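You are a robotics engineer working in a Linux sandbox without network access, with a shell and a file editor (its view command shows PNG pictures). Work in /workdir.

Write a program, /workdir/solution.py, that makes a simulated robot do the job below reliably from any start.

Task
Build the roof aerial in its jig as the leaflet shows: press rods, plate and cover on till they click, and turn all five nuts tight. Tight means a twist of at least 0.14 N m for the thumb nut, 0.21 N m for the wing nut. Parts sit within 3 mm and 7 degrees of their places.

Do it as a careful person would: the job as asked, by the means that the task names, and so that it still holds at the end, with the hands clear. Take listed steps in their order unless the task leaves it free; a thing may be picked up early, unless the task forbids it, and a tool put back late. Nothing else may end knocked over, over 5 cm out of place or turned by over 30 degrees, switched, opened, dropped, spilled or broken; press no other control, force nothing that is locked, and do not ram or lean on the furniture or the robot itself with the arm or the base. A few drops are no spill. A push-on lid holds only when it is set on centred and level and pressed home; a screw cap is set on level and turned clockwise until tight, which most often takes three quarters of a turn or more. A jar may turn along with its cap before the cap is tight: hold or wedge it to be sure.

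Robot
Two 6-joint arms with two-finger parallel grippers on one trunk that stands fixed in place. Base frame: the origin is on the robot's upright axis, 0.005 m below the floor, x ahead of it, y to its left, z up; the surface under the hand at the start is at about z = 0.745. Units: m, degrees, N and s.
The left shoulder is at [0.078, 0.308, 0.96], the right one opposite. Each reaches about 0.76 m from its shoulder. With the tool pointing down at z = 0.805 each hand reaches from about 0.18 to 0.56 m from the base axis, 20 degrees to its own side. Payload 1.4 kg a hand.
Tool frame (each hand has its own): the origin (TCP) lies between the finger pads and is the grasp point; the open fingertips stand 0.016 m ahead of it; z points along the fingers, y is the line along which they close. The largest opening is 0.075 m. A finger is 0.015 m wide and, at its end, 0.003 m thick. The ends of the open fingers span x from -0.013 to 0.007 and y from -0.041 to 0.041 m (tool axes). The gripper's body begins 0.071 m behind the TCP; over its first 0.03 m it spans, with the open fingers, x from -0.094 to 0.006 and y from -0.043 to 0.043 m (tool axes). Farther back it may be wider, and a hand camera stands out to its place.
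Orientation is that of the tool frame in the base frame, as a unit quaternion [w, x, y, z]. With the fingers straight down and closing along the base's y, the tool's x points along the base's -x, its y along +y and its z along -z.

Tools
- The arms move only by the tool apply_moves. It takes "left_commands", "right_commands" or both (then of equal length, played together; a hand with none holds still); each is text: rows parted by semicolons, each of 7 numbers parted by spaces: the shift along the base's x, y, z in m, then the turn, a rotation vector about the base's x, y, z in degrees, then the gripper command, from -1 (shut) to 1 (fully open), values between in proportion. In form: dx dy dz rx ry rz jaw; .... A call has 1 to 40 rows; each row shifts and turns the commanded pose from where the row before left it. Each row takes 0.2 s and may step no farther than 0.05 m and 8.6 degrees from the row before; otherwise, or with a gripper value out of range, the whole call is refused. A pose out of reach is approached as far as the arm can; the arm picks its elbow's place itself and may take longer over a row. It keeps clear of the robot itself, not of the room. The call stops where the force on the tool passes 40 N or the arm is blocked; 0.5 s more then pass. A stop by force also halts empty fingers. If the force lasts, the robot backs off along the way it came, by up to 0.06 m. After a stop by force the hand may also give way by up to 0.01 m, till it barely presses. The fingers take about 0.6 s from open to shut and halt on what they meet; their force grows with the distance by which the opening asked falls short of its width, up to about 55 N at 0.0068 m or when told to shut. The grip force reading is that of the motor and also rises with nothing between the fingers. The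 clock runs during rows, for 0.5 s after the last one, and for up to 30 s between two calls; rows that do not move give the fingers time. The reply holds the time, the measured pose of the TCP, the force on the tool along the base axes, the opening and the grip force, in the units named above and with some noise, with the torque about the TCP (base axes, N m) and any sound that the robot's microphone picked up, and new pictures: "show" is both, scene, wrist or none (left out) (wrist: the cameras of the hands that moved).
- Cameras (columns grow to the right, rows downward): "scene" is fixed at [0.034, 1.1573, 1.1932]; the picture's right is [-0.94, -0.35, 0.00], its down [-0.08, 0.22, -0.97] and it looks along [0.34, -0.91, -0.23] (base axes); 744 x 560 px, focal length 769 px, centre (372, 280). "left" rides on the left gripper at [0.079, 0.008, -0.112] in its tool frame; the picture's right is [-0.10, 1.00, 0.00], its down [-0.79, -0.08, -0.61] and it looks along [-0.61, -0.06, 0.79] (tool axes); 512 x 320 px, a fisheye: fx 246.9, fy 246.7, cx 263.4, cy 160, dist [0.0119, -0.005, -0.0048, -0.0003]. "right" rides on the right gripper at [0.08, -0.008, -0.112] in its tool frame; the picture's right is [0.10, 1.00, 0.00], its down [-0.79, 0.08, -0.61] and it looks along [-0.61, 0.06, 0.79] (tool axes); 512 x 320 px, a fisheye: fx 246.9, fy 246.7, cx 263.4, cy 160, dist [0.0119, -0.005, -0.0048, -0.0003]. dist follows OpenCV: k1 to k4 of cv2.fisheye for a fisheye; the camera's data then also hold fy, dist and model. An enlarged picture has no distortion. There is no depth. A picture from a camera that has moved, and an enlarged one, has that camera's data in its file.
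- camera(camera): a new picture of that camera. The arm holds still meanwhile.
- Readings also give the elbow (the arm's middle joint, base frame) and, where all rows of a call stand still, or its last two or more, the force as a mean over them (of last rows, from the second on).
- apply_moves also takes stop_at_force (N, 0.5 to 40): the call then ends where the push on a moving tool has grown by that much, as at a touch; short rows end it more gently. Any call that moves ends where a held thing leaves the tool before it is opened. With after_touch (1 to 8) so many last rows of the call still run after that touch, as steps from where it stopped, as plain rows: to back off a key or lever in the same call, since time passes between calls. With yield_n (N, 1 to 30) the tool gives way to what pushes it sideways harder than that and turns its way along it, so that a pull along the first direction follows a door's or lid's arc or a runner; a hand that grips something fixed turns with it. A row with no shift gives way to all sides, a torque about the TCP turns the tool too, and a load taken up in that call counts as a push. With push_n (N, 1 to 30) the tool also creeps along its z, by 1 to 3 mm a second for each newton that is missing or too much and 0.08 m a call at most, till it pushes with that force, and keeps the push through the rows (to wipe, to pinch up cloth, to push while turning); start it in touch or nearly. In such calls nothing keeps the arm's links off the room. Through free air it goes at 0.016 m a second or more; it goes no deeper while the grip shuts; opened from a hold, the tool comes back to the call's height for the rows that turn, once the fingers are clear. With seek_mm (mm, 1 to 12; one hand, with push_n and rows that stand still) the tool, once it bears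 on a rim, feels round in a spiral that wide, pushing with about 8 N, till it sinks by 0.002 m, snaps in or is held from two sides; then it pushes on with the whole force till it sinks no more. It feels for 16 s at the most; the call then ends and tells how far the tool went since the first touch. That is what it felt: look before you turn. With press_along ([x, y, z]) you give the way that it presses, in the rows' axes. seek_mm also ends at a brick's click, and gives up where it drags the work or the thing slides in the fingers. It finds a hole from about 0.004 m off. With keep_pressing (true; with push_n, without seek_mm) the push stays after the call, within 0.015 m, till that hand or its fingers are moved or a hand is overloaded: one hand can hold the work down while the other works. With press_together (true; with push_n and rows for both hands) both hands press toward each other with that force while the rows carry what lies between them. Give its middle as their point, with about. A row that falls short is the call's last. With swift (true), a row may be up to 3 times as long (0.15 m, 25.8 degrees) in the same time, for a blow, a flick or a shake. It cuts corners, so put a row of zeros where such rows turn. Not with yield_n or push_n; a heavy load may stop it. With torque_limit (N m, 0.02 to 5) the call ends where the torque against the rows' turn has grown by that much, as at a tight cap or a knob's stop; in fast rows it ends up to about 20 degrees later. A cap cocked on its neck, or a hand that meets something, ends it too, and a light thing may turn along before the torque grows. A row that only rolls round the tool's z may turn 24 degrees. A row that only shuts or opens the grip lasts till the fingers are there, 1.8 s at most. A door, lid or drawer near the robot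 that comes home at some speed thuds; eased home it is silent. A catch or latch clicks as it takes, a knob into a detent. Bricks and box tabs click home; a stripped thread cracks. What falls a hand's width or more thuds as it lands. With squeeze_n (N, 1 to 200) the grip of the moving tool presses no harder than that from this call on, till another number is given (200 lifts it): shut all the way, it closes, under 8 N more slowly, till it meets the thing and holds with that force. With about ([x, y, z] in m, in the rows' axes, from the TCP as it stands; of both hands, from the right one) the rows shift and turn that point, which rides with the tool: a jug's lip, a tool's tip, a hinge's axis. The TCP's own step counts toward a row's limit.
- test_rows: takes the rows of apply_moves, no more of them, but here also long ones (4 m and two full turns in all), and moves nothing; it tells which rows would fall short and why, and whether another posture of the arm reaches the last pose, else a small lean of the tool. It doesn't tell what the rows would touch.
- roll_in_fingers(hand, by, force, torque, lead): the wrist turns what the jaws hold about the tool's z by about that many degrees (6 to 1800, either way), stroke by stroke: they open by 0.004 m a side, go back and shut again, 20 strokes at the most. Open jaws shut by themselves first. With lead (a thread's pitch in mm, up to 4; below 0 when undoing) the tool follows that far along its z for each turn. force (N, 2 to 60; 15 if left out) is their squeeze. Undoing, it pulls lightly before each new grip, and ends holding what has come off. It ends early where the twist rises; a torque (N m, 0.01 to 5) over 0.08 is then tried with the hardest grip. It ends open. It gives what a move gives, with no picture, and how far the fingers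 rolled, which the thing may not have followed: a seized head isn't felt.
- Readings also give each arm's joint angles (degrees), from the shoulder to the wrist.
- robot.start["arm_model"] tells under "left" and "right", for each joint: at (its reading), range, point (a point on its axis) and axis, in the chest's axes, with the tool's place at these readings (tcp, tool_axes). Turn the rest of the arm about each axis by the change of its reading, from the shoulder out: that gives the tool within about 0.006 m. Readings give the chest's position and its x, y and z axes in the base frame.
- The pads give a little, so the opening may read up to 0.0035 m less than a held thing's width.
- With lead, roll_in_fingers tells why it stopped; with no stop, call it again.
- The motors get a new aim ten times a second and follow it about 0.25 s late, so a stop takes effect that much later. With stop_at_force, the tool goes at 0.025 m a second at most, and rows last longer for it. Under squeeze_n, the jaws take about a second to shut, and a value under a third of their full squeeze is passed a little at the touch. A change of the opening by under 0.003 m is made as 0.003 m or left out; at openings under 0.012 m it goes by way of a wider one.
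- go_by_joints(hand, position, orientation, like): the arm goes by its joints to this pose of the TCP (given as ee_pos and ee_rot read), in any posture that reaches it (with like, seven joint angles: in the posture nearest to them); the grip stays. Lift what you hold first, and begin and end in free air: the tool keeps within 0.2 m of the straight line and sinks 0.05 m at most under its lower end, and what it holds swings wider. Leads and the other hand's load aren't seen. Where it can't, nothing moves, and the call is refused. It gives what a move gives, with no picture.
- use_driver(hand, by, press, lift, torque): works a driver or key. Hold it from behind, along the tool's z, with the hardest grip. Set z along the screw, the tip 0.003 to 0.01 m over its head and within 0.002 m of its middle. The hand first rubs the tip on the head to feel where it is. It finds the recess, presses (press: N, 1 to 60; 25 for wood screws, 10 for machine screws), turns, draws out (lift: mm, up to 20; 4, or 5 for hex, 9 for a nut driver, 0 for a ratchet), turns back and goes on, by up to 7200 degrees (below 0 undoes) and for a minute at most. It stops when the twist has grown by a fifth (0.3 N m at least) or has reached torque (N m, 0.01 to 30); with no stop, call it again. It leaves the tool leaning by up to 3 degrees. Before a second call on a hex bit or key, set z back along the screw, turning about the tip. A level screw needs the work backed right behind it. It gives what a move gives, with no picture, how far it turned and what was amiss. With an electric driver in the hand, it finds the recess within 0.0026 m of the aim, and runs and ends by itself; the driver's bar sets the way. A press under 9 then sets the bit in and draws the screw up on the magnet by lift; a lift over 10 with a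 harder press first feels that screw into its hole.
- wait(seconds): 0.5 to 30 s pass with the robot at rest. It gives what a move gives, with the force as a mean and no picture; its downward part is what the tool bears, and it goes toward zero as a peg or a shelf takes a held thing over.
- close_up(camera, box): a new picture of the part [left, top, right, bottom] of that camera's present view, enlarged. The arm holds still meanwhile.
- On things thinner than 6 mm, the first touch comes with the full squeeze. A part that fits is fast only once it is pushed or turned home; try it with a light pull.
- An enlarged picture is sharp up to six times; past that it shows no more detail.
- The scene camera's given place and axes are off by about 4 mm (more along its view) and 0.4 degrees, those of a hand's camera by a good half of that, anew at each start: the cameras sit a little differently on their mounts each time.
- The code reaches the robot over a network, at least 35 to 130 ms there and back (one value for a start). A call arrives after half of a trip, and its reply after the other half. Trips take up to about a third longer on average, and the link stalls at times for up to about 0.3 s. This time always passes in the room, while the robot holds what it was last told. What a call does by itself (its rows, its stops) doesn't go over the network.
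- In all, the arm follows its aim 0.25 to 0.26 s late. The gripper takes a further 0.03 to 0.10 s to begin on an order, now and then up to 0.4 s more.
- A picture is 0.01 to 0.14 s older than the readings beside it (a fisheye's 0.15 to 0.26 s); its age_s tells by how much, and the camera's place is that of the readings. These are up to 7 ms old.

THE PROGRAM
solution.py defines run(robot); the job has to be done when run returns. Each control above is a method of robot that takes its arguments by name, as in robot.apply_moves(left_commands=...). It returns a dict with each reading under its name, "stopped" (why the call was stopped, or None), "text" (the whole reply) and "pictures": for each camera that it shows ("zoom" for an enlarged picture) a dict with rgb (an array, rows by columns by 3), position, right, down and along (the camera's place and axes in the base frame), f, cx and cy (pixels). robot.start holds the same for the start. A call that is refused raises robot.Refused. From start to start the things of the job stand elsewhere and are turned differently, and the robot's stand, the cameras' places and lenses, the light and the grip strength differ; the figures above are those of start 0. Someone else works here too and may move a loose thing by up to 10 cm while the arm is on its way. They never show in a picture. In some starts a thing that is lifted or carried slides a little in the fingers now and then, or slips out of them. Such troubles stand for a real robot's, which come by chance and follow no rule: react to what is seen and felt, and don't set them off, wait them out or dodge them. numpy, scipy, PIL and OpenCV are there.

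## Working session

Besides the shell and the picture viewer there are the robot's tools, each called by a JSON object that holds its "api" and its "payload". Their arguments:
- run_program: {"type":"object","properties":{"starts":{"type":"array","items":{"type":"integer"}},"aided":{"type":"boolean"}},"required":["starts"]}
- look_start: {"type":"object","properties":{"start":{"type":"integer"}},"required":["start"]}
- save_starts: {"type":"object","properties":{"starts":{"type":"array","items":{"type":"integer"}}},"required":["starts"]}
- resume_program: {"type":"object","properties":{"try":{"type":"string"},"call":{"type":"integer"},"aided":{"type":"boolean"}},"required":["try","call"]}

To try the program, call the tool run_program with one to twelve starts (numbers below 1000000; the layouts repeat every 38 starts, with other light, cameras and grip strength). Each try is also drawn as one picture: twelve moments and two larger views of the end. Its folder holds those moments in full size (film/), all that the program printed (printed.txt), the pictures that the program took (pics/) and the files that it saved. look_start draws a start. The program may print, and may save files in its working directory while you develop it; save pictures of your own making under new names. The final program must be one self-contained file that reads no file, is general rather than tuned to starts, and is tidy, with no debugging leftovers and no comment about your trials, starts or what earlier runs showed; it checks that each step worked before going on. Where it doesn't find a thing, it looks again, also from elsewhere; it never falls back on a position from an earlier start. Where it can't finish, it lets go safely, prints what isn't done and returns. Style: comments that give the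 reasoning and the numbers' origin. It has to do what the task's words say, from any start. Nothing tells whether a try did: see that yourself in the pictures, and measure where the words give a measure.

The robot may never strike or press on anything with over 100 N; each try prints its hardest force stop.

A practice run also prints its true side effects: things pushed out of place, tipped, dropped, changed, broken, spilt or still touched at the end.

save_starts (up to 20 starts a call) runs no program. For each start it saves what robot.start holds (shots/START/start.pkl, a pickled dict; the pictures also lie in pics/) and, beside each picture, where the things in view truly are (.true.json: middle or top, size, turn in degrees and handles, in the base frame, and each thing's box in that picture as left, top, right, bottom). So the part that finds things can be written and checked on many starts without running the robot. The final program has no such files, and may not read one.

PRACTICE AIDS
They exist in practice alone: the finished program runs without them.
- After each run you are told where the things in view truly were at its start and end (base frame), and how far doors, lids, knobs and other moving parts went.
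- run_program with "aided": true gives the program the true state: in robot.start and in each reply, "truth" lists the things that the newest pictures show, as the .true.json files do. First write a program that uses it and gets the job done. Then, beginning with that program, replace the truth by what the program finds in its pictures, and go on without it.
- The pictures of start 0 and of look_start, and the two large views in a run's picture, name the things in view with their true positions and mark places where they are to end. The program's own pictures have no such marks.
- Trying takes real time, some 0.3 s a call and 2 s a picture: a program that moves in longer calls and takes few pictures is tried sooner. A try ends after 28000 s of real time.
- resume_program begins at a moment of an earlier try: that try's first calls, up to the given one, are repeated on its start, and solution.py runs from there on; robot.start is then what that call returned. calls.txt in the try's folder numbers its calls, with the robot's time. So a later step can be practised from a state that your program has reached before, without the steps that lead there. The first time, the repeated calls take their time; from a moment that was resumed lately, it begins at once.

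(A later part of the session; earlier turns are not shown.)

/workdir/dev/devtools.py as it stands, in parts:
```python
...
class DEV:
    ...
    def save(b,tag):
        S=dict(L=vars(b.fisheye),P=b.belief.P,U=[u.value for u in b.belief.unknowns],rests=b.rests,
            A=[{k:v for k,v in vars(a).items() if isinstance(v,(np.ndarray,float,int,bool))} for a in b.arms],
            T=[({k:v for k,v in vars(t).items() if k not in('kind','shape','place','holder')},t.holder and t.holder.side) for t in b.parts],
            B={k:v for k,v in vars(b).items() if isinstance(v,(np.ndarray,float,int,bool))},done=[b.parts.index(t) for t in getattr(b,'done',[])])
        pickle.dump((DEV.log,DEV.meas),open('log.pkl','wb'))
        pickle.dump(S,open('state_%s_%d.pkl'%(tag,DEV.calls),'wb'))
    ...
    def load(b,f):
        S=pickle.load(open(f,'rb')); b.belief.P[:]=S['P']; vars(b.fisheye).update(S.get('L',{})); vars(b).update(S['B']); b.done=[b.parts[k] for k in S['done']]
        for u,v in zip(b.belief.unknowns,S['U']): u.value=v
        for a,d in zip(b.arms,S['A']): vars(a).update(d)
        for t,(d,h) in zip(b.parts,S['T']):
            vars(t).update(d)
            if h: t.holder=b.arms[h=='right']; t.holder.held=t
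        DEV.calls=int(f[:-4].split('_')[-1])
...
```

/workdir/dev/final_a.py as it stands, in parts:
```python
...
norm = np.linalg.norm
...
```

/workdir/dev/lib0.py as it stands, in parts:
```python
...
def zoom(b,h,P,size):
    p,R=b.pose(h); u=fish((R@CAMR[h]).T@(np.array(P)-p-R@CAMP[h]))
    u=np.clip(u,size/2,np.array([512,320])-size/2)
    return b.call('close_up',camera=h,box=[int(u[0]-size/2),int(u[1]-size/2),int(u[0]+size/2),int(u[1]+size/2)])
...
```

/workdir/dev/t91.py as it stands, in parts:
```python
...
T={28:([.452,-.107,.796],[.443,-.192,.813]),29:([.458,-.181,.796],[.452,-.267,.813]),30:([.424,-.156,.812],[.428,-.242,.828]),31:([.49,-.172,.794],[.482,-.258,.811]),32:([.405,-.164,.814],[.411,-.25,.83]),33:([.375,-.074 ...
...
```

View /workdir/dev/m.png

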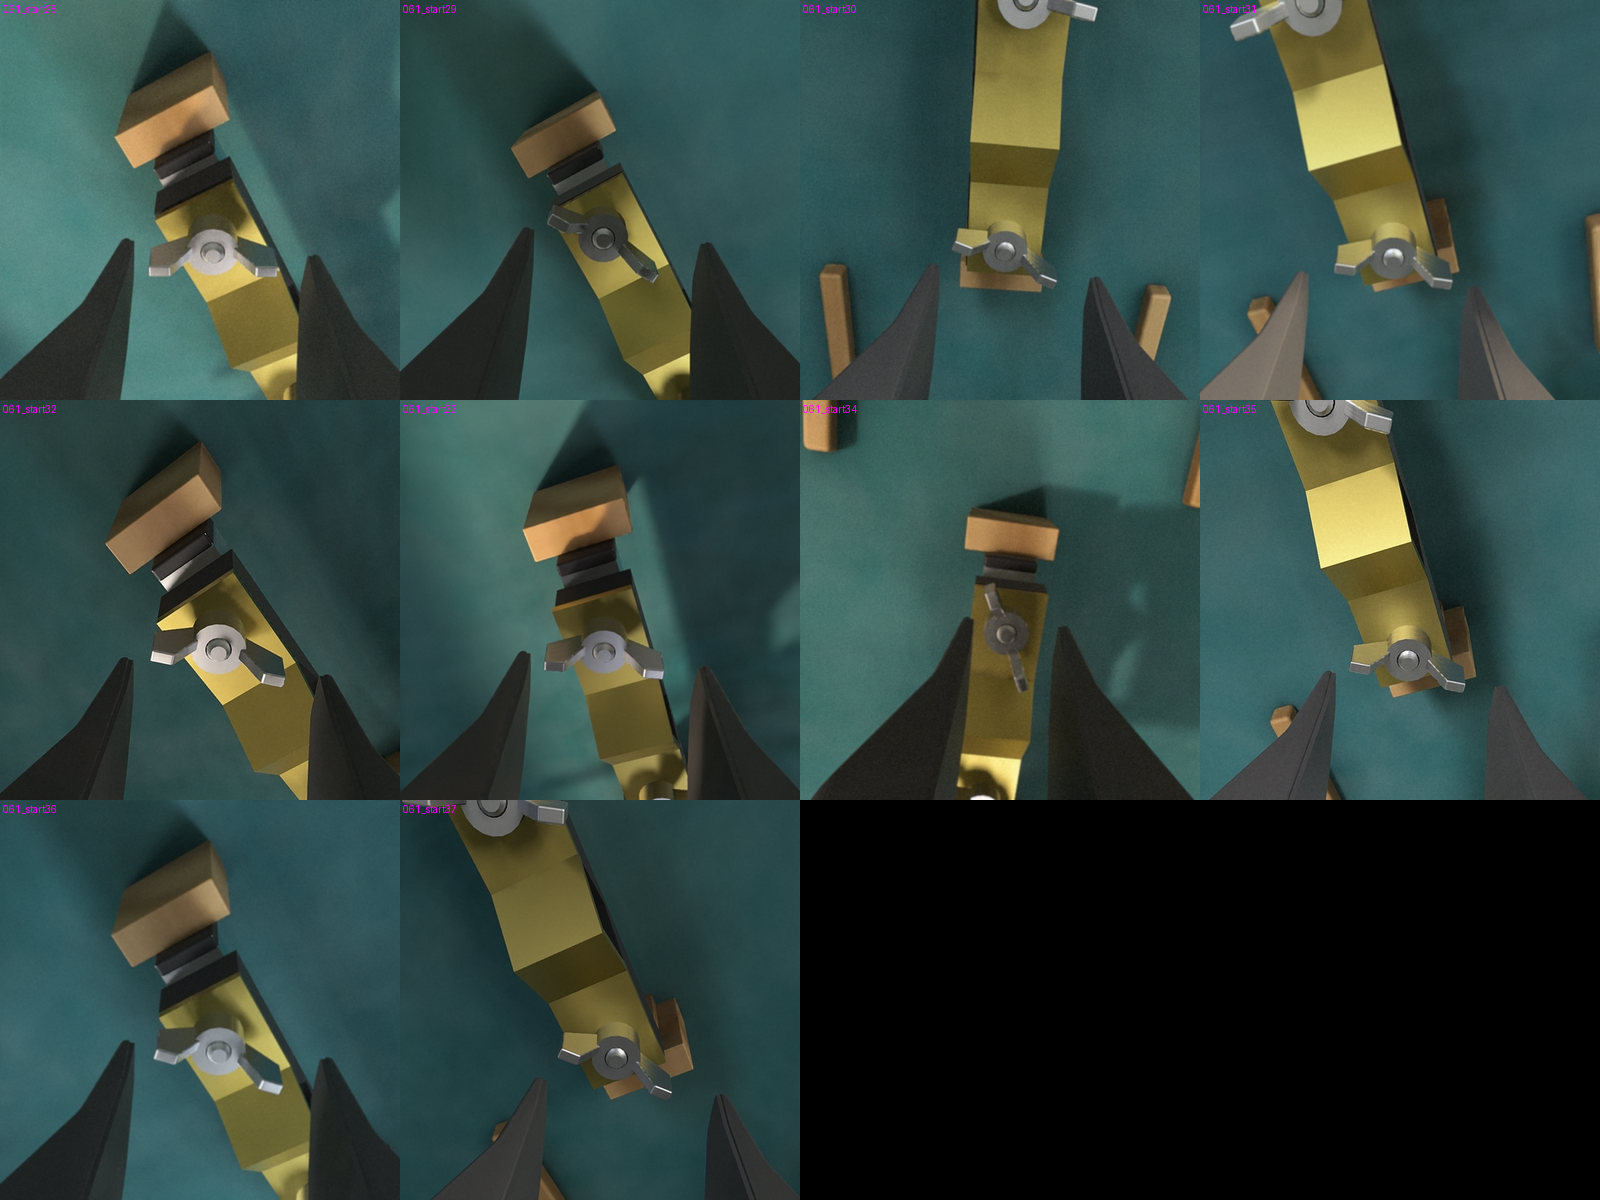

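```bash
cd /workdir; cmp solution.py dev/final_a.py && echo same; wc -l solution.py; cat dev/t91.py; ls runs | tail -12; ls runs/061_start28 | head; ls runs/061_start28/pics | wc -l
```

```text
same
2850 solution.py
import glob,json,numpy as np
from PIL import Image, ImageDraw
# washer and strap middles, from the run's reply
T={28:([.452,-.107,.796],[.443,-.192,.813]),29:([.458,-.181,.796],[.452,-.267,.813]),30:([.424,-.156,.812],[.428,-.242,.828]),31:([.49,-.172,.794],[.482,-.258,.811]),32:([.405,-.164,.814],[.411,-.25,.83]),33:([.375,-.074,.814],[.376,-.16,.83]),34:([.376,-.18,.801],[.367,-.265,.818]),35:([.484,-.169,.797],[.484,-.255,.814]),36:([.412,-.16,.799],[.405,-.246,.816]),37:([.441,-.208,.813],[.448,-.293,.83])}
out=[[],[]]
for s,(w,st) in T.items():
    w,st=np.array(w),np.array(st); u=(w-st)*[1,1,0]; u/=np.linalg.norm(u)
    studs=[w+[0,0,.008],st+.034*u,st-.034*u]
    fs=sorted(glob.glob(f'/workdir/runs/061_start{s}/pics/*zoom.json'),key=lambda f:int(f.split('/')[-1].split('_')[0]))
    lab=[]
    for f in fs:
        j=json.load(open(f)); d=[np.linalg.norm(np.cross(p-j['position'],j['along'])) for p in studs]
        lab.append(int(np.argmin(d)) if min(d)<.028 else -1)
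    for k in (0,1):
        idx=[i for i in range(5,len(lab)) if lab[i]==k and lab[i-5:i].count(k)>=4]
        out[k].append(fs[idx[-1]][:-4]+'png')
files=out[0]+out[1]; w=320; W=Image.new('RGB',(w*5,w*4))
for k,f in enumerate(files):
    i=Image.open(f).convert('RGB').resize((w,w),Image.LANCZOS); ImageDraw.Draw(i).text((3,3),f.split('/')[3][4:]+' '+f.split('/')[-1],fill=(255,0,255)); W.paste(i,(k%5*w,k//5*w))
W.save('m.png')
060_start96
060_start97
061_start28
061_start29
061_start30
061_start31
061_start32
061_start33
061_start34
061_start35
061_start36
061_start37
calls.txt
film
film.png
pics
printed.txt
solution.py
662
```

```bash
cd /workdir; grep -n -i -E "open\(|pickle|\.save|imwrite|truth|debug|trial|start [0-9]|run [0-9]|earlier run|TODO" solution.py | head -30; sed -n 1,60p solution.py
```

```text
"""Builds the roof aerial in its jig, in the leaflet's order.

The arms are soft and their readings are off by millimetres and degrees, while the
parts have about half a millimetre of play on their studs. So all positions come from
the hand cameras: the edges of each part's model are fitted to close-ups, and one filter
turns the fits into the poses of the jig and the parts, and into each arm's errors.

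For each step a part is fetched (set down and gripped anew if it lies awkwardly),
measured in the fingers together with its seat, lowered on, and looked at again. Rods,
plate and cover are then pressed till their click is heard; nuts are turned till the
torque is well above the task's and they are seen to be down. After a mishap, such as
a part that has slipped or been moved, the part is looked for and the step starts over.

The classes build on one another: Bench (measuring, moving about), Surveyor (finding),
Handler (taking up), Builder (setting on, pressing), Screwer (nuts) and Job (the order).
"""
import copy
import functools
import itertools
import re
from collections import namedtuple

import cv2
import numpy as np
from scipy.spatial import ConvexHull, KDTree
from scipy.spatial.transform import Rotation


class Mishap(Exception):
    """Something didn't go as expected; the step starts over."""


class GiveUp(Exception):
    """A step can't be done."""


# ----------------------------------------------------------------------------
# Poses: 4 x 4 matrices. Lengths are in mm and angles in degrees throughout;
# only the calls to the robot are in metres.
# ----------------------------------------------------------------------------

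X, Y, Z = np.eye(3)
RAD = np.pi / 180
norm = np.linalg.norm


def unit(v):
    return v / (norm(v, axis=-1, keepdims=True) + 1e-12)


def shift(x=0.0, y=0.0, z=0.0):
    T = np.eye(4)
    T[:3, 3] = x, y, z
    return T


def turn(rotvec):
    T = np.eye(4)
    T[:3, :3] = cv2.Rodrigues(np.asarray(rotvec, float) * RAD)[0]
    return T
```

```bash
cd /workdir/dev; cat > t92.py <<'EOF'
import glob,json,numpy as np, itertools
from t91data import T
for s,(w,st) in T.items():
    w,st=np.array(w),np.array(st); u=(w-st)*[1,1,0]; u/=np.linalg.norm(u)
    studs=[w+[0,0,.008],st+.034*u,st-.034*u]
    fs=sorted(glob.glob(f'/workdir/runs/061_start{s}/pics/*zoom.json'),key=lambda f:int(f.split('/')[-1].split('_')[0]))
    lab=[]
    for f in fs:
        j=json.load(open(f)); d=[np.linalg.norm(np.cross(p-j['position'],j['along'])) for p in studs]
        lab.append(str(int(np.argmin(d))) if min(d)<.04 else '.')
    print(s,len(fs),''.join(lab[-130:]))
EOF
sed -n 4p t91.py > t91data.py; python t92.py; ls ../runs/061_start28/pics | tail -20; tail -60 ../runs/061_start28/calls.txt | cut -c1-160
```

```text
28 315 ...............................000..000..101..............................1111..111......111..000000000002..2...111111111111111112
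29 339 ....................................000..000..001.....................00......111...111.......1.0000000000002......111122222222222
30 330 ..............................000..000000..10100...00...00...00...1...00..0..01..111..111..21120000000000002......22.1221222222222
31 352 ...............................000..000..101............................111..111.......1..000000000002..........111111111111111112
32 341 ...................000..001......10100...000..000..000...00...00..000..111..111..22....11.0000000000002..1...11..12111111122222222
33 357 ............................000..100000100101............................111..111......11111.1000000000002......122111111111111112
34 336 000..000..........22.....0..00.00.00.00.00.00.0.00.00.00.00.00.00..111..111.............00000000000000000..........121222222222222
35 317 ..........................000..000..000100...00..00.00..00...00...00...0....1110..2222......1120000000000001......22.1111111111112
36 340 ...............................000..000..001............................010..111..11....111..000000000002......1122111111111111112
37 360 ..................000..101..100000100..00.00.00.00.00.00.00.00.00.00.001..222..111...0..2120000000000002.......0..22.1222222222122
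959_zoom.json
959_zoom.png
961_zoom.json
961_zoom.png
963_zoom.json
963_zoom.png
972_zoom.json
972_zoom.png
977_zoom.json
977_zoom.png
982_zoom.json
982_zoom.png
984_zoom.json
984_zoom.png
986_zoom.json
986_zoom.png
996_zoom.json
996_zoom.png
999_zoom.json
999_zoom.png
1464 2004.6 s apply_moves
1465 2007.7 s apply_moves
1466 2007.7 s close_up
1467 2009.5 s apply_moves
1468 2010.5 s apply_moves
1469 2012.9 s apply_moves
1470 2013.6 s apply_moves
1471 2015.0 s apply_moves
1472 2018.0 s apply_moves
1473 2018.0 s close_up
1474 2019.8 s apply_moves
1475 2021.3 s apply_moves
1476 2023.9 s apply_moves
1477 2024.8 s apply_moves
1478 2026.2 s apply_moves
1479 2029.9 s apply_moves
1480 2029.9 s close_up
1481 2031.1 s apply_moves
1482 2032.7 s apply_moves
1483 2033.6 s apply_moves
1484 2036.0 s apply_moves
1485 2036.9 s apply_moves
1486 2038.3 s apply_moves
1487 2041.8 s apply_moves
1488 2041.8 s close_up
1489 2043.6 s apply_moves
1490 2044.6 s apply_moves
1491 2046.9 s apply_moves
1492 2047.9 s apply_moves
1493 2049.2 s apply_moves
1494 2052.7 s apply_moves
1495 2052.8 s close_up
1496 2054.0 s apply_moves
1497 2055.5 s apply_moves
1498 2056.5 s apply_moves
1499 2058.9 s apply_moves
1500 2059.8 s apply_moves
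1501 2061.2 s apply_moves
1502 2064.6 s apply_moves
1503 2064.7 s close_up
1504 2066.5 s apply_moves
1505 2067.4 s apply_moves
1506 2070.0 s apply_moves
1507 2070.9 s apply_moves
1508 2072.3 s apply_moves
1509 2073.1 s go_by_joints
1510 2076.5 s apply_moves
1511 2076.6 s close_up
1512 2078.3 s apply_moves
1513 2079.3 s apply_moves
1514 2080.2 s apply_moves
1515 2081.2 s apply_moves
1516 2081.9 s apply_moves
1517 2082.8 s apply_moves
1518 2083.5 s apply_moves
1519 2084.5 s apply_moves
1520 2085.8 s apply_moves
1521 2085.9 s close_up
1522 2086.9 s go_by_joints
1523 2089.5 s apply_moves
```

```bash
cd /workdir/dev; cat > t91.py <<'EOF'
import glob,json,numpy as np
from PIL import Image, ImageDraw
from t91data import T
out=[[],[]]
for s,(w,st) in T.items():
    w,st=np.array(w),np.array(st); u=(w-st)*[1,1,0]; u/=np.linalg.norm(u)
    fs=sorted(glob.glob(f'/workdir/runs/061_start{s}/pics/*zoom.json'),key=lambda f:int(f.split('/')[-1].split('_')[0]))
    J=[json.load(open(f)) for f in fs]
    P=np.array([j['position'] for j in J]); A=np.array([j['along'] for j in J])
    # where each view meets the height of the strap
    Q=P+A*((st[2]+.008-P[:,2])/A[:,2])[:,None]
    calls=[l.split() for l in open(f'/workdir/runs/061_start{s}/calls.txt')]
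    name={int(c[0]):c[3] for c in calls if c[0].isdigit() and len(c)>3}
    N=[int(f.split('/')[-1].split('_')[0]) for f in fs]
    # runs of close-ups with no go_by_joints between them and the same aim
    runs=[];cur=[0]
    for i in range(1,len(fs)):
        if np.linalg.norm(Q[i]-Q[i-1])<.03 and not any(name.get(n)=='go_by_joints' for n in range(N[i-1],N[i])): cur.append(i)
        else: runs.append(cur);cur=[i]
    runs.append(cur)
    runs=[r for r in runs if len(r)>=6]
    print(s,[(N[r[0]],N[r[-1]],len(r),int(1000*(Q[r[-1]]-st)@u)) for r in runs])
EOF
python t91.py; cat ../runs/061_start28/printed.txt
```

```text
28 [(43, 51, 7, 594), (81, 87, 6, 152), (720, 773, 8, 246), (1380, 1431, 8, 86), (1469, 1504, 7, 8), (1527, 1589, 9, -9)]
29 [(65, 75, 7, 584), (77, 84, 6, 595), (117, 124, 6, 154), (138, 150, 10, -138), (728, 789, 8, 265), (797, 838, 6, 283), (868, 916, 8, 259), (943, 995, 8, 240), (1091, 1217, 17, 174), (1402, 1459, 9, 92), (1522, 1587, 10, -8)]
30 [(33, 42, 7, 330), (44, 52, 6, 603), (697, 732, 7, 178), (734, 780, 7, 243), (969, 1012, 6, 233), (1082, 1113, 6, 66), (1497, 1555, 9, 82), (1623, 1680, 9, -8)]
31 [(21, 28, 6, 332), (44, 52, 7, 593), (54, 62, 6, 597), (80, 87, 6, 146), (130, 138, 8, -131), (416, 477, 9, 355), (824, 904, 10, 319), (926, 969, 7, 299), (990, 1044, 9, 247), (1065, 1109, 7, 278), (1229, 1353, 17, 196), (1360, 1415, 8, 195), (1542, 1593, 8, 82), (1649, 1692, 8, 2), (1699, 1757, 9, 0)]
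32 [(20, 32, 9, 349), (53, 63, 8, 598), (110, 120, 9, -129), (666, 712, 7, 243), (822, 865, 7, 238), (883, 922, 6, 316), (1434, 1484, 8, 85), (1538, 1563, 6, 1), (1585, 1649, 9, -5)]
33 [(44, 56, 8, 592), (59, 66, 6, 597), (76, 83, 6, 597), (119, 129, 9, -122), (687, 743, 10, 245), (750, 796, 7, 243), (929, 962, 7, 188), (1046, 1123, 12, 48), (1383, 1415, 6, -1), (1439, 1495, 9, 75), (1534, 1564, 7, -1), (1578, 1646, 10, -10)]
34 [(44, 53, 7, 586), (653, 716, 8, 254), (898, 953, 8, 272), (1000, 1029, 6, 84), (1052, 1097, 8, -46), (1559, 1584, 6, 81), (1605, 1670, 9, 74), (1745, 1814, 10, -15)]
35 [(21, 29, 7, 310), (75, 82, 6, 157), (105, 111, 6, -115), (664, 739, 9, 293), (770, 809, 6, 282), (849, 898, 7, 258), (908, 948, 6, 252), (1046, 1074, 6, 82), (1479, 1530, 8, 85), (1613, 1668, 8, 1)]
36 [(54, 66, 9, 595), (91, 101, 8, 140), (118, 124, 6, -132), (257, 289, 6, 428), (330, 362, 6, 385), (725, 761, 6, 241), (887, 923, 6, 243), (974, 1019, 6, 305), (1138, 1263, 18, 183), (1270, 1315, 7, 186), (1445, 1495, 8, 84), (1533, 1565, 8, 3), (1580, 1646, 10, -10)]
37 [(21, 28, 6, 331), (38, 49, 8, 334), (51, 60, 6, 602), (86, 93, 6, 140), (137, 146, 7, 468), (746, 801, 8, 247), (840, 879, 6, 251), (901, 945, 7, 181), (947, 987, 6, 239), (1011, 1063, 8, 252), (1159, 1209, 9, 69), (1623, 1674, 8, 76), (1758, 1819, 9, -7)]
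At the thumb nut: the fingers missed the nut.
The aerial is built.
```

```bash
cd /workdir/dev; cat > t93.py <<'EOF'
import glob,json,numpy as np
from PIL import Image, ImageDraw
from t91data import T
out=[[],[]]
for s,(w,st) in T.items():
    fs=sorted(glob.glob(f'/workdir/runs/061_start{s}/pics/*zoom.json'),key=lambda f:int(f.split('/')[-1].split('_')[0]))
    J=[json.load(open(f)) for f in fs]
    P=np.array([j['position'] for j in J]); A=np.array([j['along'] for j in J])
    N=[int(f.split('/')[-1].split('_')[0]) for f in fs]
    Q=P+A*((st[2]+.008-P[:,2])/A[:,2])[:,None]
    # the turning of a nut: close-ups five or more calls apart with the same aim
    runs=[];cur=[0]
    for i in range(1,len(fs)):
        if np.linalg.norm(Q[i]-Q[i-1])<.035: cur.append(i)
        else: runs.append(cur);cur=[i]
    runs.append(cur)
    near=lambda r: min(np.linalg.norm((Q[r[-1]]-p)[:2]) for p in (np.array(w),np.array(st)))<.05
    runs=[r for r in runs if len(r)>=6 and near(r) and sum(N[b]-N[a]>=6 for a,b in zip(r,r[1:]))>=4]
    print(s,[(N[r[0]],N[r[-1]],len(r)) for r in runs])
EOF
python t93.py; grep -n "STEPS\b\|^STEPS" ../solution.py | head; sed -n "$(grep -n '^STEPS' ../solution.py | cut -d: -f1),+32p" ../solution.py
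```

```text
28 [(1350, 1431, 12), (1469, 1589, 18)]
29 [(1388, 1459, 11), (1497, 1587, 15)]
30 [(1474, 1555, 12), (1602, 1680, 12)]
31 [(1518, 1593, 11), (1649, 1757, 17)]
32 [(1405, 1484, 12), (1538, 1649, 17)]
33 [(1046, 1123, 12), (1383, 1415, 6), (1417, 1495, 12), (1534, 1646, 18)]
34 [(1559, 1670, 17), (1717, 1814, 15)]
35 [(1448, 1530, 12), (1583, 1668, 12)]
36 [(1416, 1495, 12), (1533, 1646, 19)]
37 [(1159, 1209, 9), (1590, 1674, 12), (1735, 1819, 12)]
289:STEPS = [
1305:        self.belief = Belief(12 + len(STEPS))
1314:        self.parts = [Thing(self.kinds[step.kind], self.belief) for step in STEPS]
2841:    job, steps = Job(robot), list(STEPS)
STEPS = [
    *(step(size + " rod", 0, y, -12, 90, 12, "press")
      for size, y in zip(["short"] * 2 + ["medium"] * 3 + ["long"] * 2, ROD_HOLES)),
    step("plate", 0, PLATE_HOLE, -12, 90, 12, "press"),
    step("dipole", 0, PLATE_HOLE - 23.5, 5, -90, 17),
    step("balun", 0, PLATE_HOLE, 8, 90, 14),
    *(step("thumb nut", x, PLATE_HOLE, 11, 0, 11, "screw") for x in (21, -21)),
    step("cover", 0, PLATE_HOLE, 5, 90, 5.4, "press"),
    step("reflector", 0, SHORT_STUD + 22.2, -11.5, -90, 19),
    step("washer", 0, SHORT_STUD, 4, 0, 15),
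    step("wing nut", 0, SHORT_STUD, 8, 0, 11, "screw"),
    step("saddle", 0, np.mean(LONG_STUDS), 0, 90, 28),
    step("strap", 0, np.mean(LONG_STUDS), 14, 90, 14),
    *(step("wing nut", 0, y, 17, 0, 11, "screw") for y in LONG_STUDS),
]


def over_mat(points, margin=0):
    return (abs(points[..., :2] - [86, 5]) < np.array([264, 477]) + margin).all(-1)


def stud(x, y, bottom, top, radius):
    return [tube((x, y, bottom), (x, y, top - 1), radius, weight=0.5),
            tube((x, y, top - 1), (x, y, top), radius, radius - 0.8, weight=0.7)]


def jig_shape():
    top = BOOM_TOP
    solids = [box(9, (-277.7, 288.6), (top - 1, top)), box(9, (-277.7, 288.6), (28, top - 1), weight=0.15),
              box(9, (-57.2, -43.2), (top, top + 5), bevel=0.5),
              *stud(0, SHORT_STUD, top, top + 19, 3)]
    for y in LONG_STUDS:
        solids += stud(0, y, top, top + 28, 3)
```

```bash
cd /workdir/dev; cat > t93.py <<'EOF'
import glob,json,numpy as np
from PIL import Image, ImageDraw
from t91data import T
out=[]
for s in T:
    fs=sorted(glob.glob(f'/workdir/runs/061_start{s}/pics/*zoom.json'),key=lambda f:int(f.split('/')[-1].split('_')[0]))
    J=[json.load(open(f)) for f in fs]
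    P=np.array([j['position'] for j in J]); A=np.array([j['along'] for j in J])
    N=[int(f.split('/')[-1].split('_')[0]) for f in fs]
    Q=P+.14*A
    w,st=map(np.array,T[s]); u=(w-st)*[1,1,0]; u/=np.linalg.norm(u)
    runs=[];cur=[0]
    for i in range(1,len(fs)):
        if np.linalg.norm(Q[i]-Q[i-1])<.045: cur.append(i)
        else: runs.append(cur);cur=[i]
    runs.append(cur)
    runs=[r for r in runs if sum(N[b]-N[a]>=7 for a,b in zip(r,r[1:]))>=3 and np.linalg.norm((Q[r[-1]]-st)[:2])<.16]
    print(s,[(N[r[0]],N[r[-1]],len(r),int(1000*(Q[r[-1]]-st)@u),int(1000*(Q[r[-1]]-st)[2])) for r in runs])
EOF
python t93.py; cat ../runs/061_start28/pics/1431_zoom.json
```

```text
28 [(1029, 1250, 31, 84, 40), (1330, 1438, 17, 30, 47), (1469, 1589, 18, -29, 35)]
29 [(1082, 1300, 30, 80, 40), (1370, 1467, 16, 25, 50), (1497, 1587, 15, -20, 35)]
30 [(1123, 1400, 36, 77, 35), (1453, 1564, 17, 28, 46), (1590, 1688, 16, -44, 43)]
31 [(1216, 1423, 29, 81, 42), (1497, 1605, 16, 27, 48), (1649, 1766, 18, -43, 43)]
32 [(1047, 1323, 36, 80, 33), (1394, 1495, 16, 28, 45), (1538, 1649, 17, -27, 40)]
33 [(1046, 1318, 38, 75, 38), (1383, 1507, 19, 24, 42), (1534, 1646, 18, -34, 41)]
34 [(1052, 1097, 8, -45, -4), (1134, 1449, 41, 77, 30), (1493, 1519, 5, -46, -1), (1559, 1670, 17, 35, 46), (1717, 1814, 15, -28, 41)]
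35 [(1046, 1342, 38, 85, 44), (1438, 1540, 16, 36, 35), (1570, 1678, 16, -40, 44)]
36 [(1127, 1327, 29, 90, 46), (1395, 1506, 17, 29, 46), (1533, 1646, 19, -32, 39)]
37 [(1159, 1507, 44, 73, 36), (1577, 1684, 16, 31, 46), (1725, 1826, 16, -35, 44)]
{"position": [0.4569, -0.2552, 0.9461], "right": [-0.9847, -0.1654, -0.0541], "down": [-0.1466, 0.6215, 0.7696], "along": [-0.0937, 0.7658, -0.6363], "f": 762.8, "cx": 257.2, "cy": 488.3, "age_s": 0.185}
```

```bash
cd /workdir/dev; cat > t94.py <<'EOF'
import glob
from PIL import Image, ImageDraw
A={28:1250,29:1300,30:1400,31:1423,32:1323,33:1318,34:1449,35:1342,36:1327,37:1507}
B={28:1431,29:1459,30:1555,31:1593,32:1484,33:1495,34:1670,35:1530,36:1495,37:1674}
def prev(s,n):
    N=sorted(int(f.split('/')[-1].split('_')[0]) for f in glob.glob(f'/workdir/runs/061_start{s}/pics/*zoom.json'))
    return N[N.index(n)-1]
files=[f'/workdir/runs/061_start{s}/pics/{prev(s,n) if s!=34 else n}_zoom.png' for s,n in A.items()]+[f'/workdir/runs/061_start{s}/pics/{n}_zoom.png' for s,n in B.items()]
w=320; W=Image.new('RGB',(w*5,w*4))
for k,f in enumerate(files):
    i=Image.open(f).convert('RGB').resize((w,w),Image.LANCZOS); ImageDraw.Draw(i).text((3,3),f.split('/')[3][4:]+' '+f.split('/')[-1],fill=(255,0,255)); W.paste(i,(k%5*w,k//5*w))
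W.save('wing_sheet.png')
EOF
python t94.py && ls -la wing_sheet.png
```

```text
-rw-r--r-- 1 agent agent 2689881 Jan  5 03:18 wing_sheet.png
```

View /workdir/dev/wing_sheet.png

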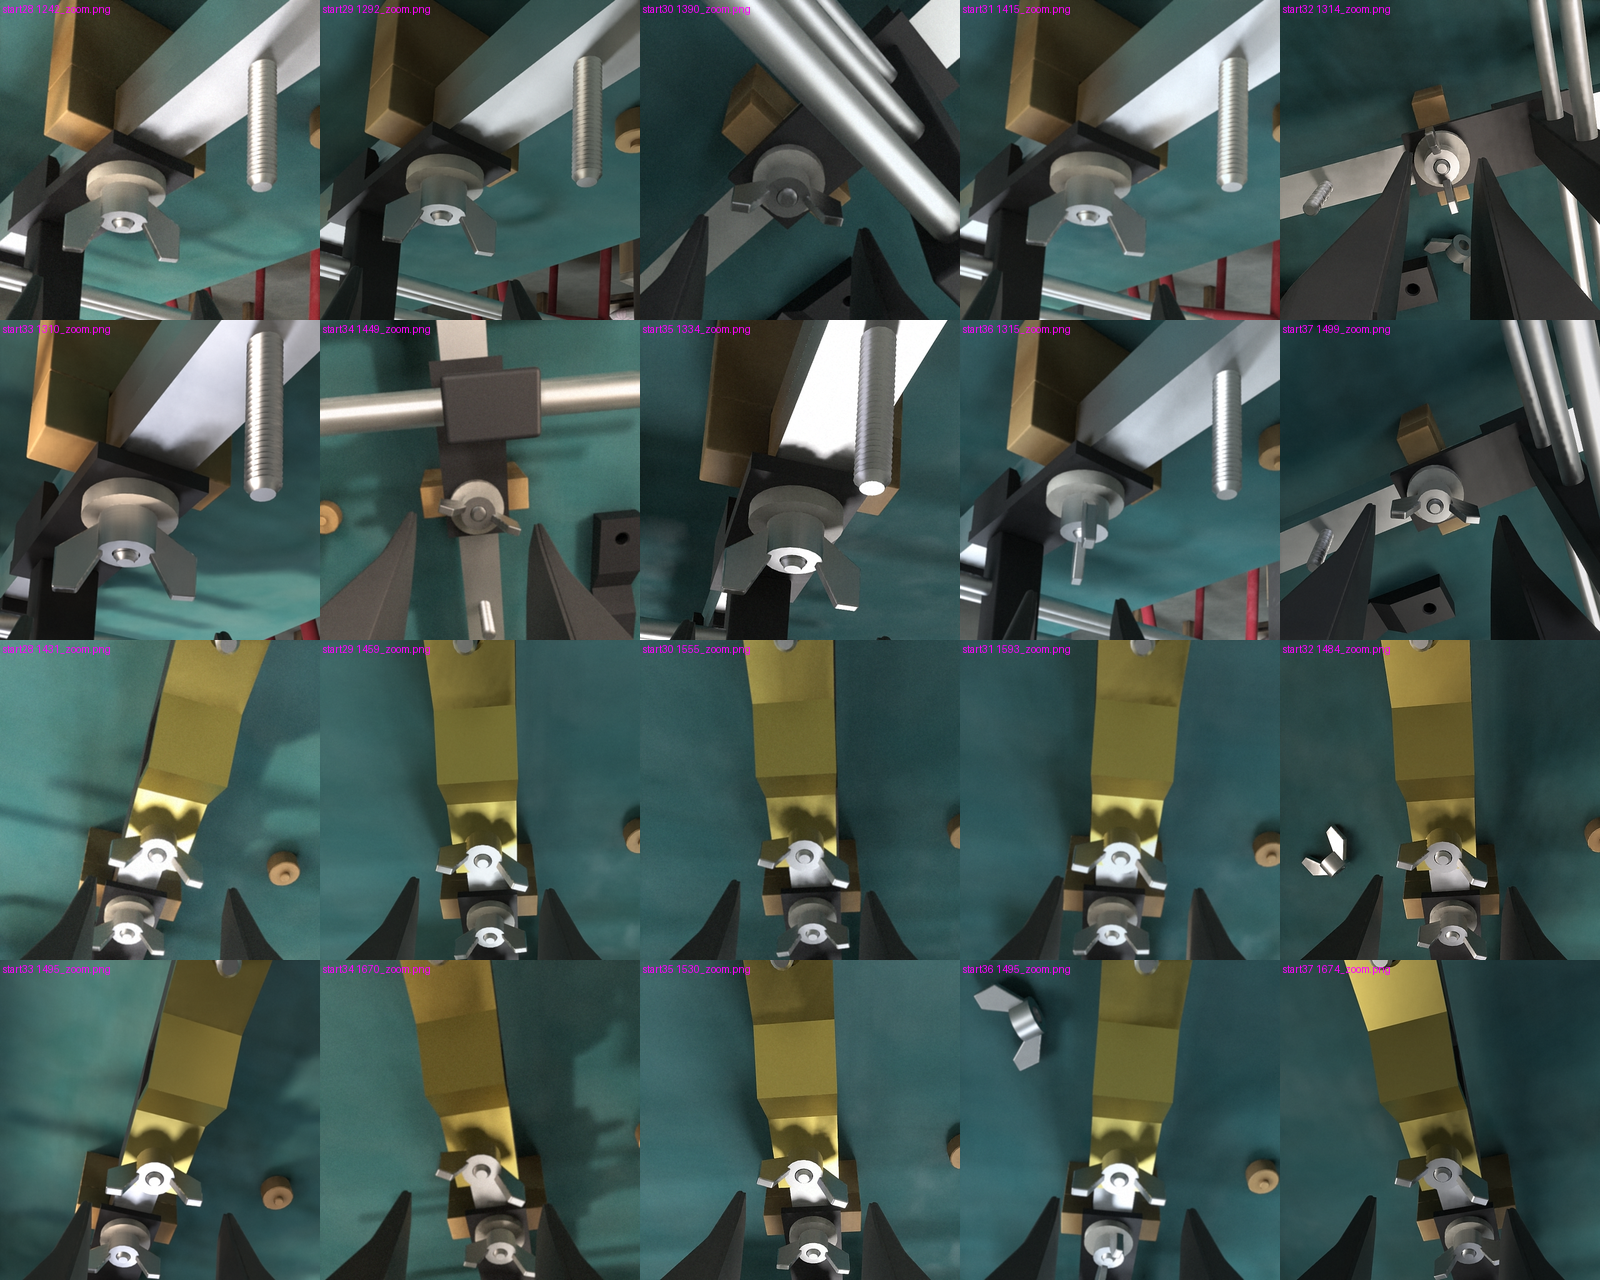

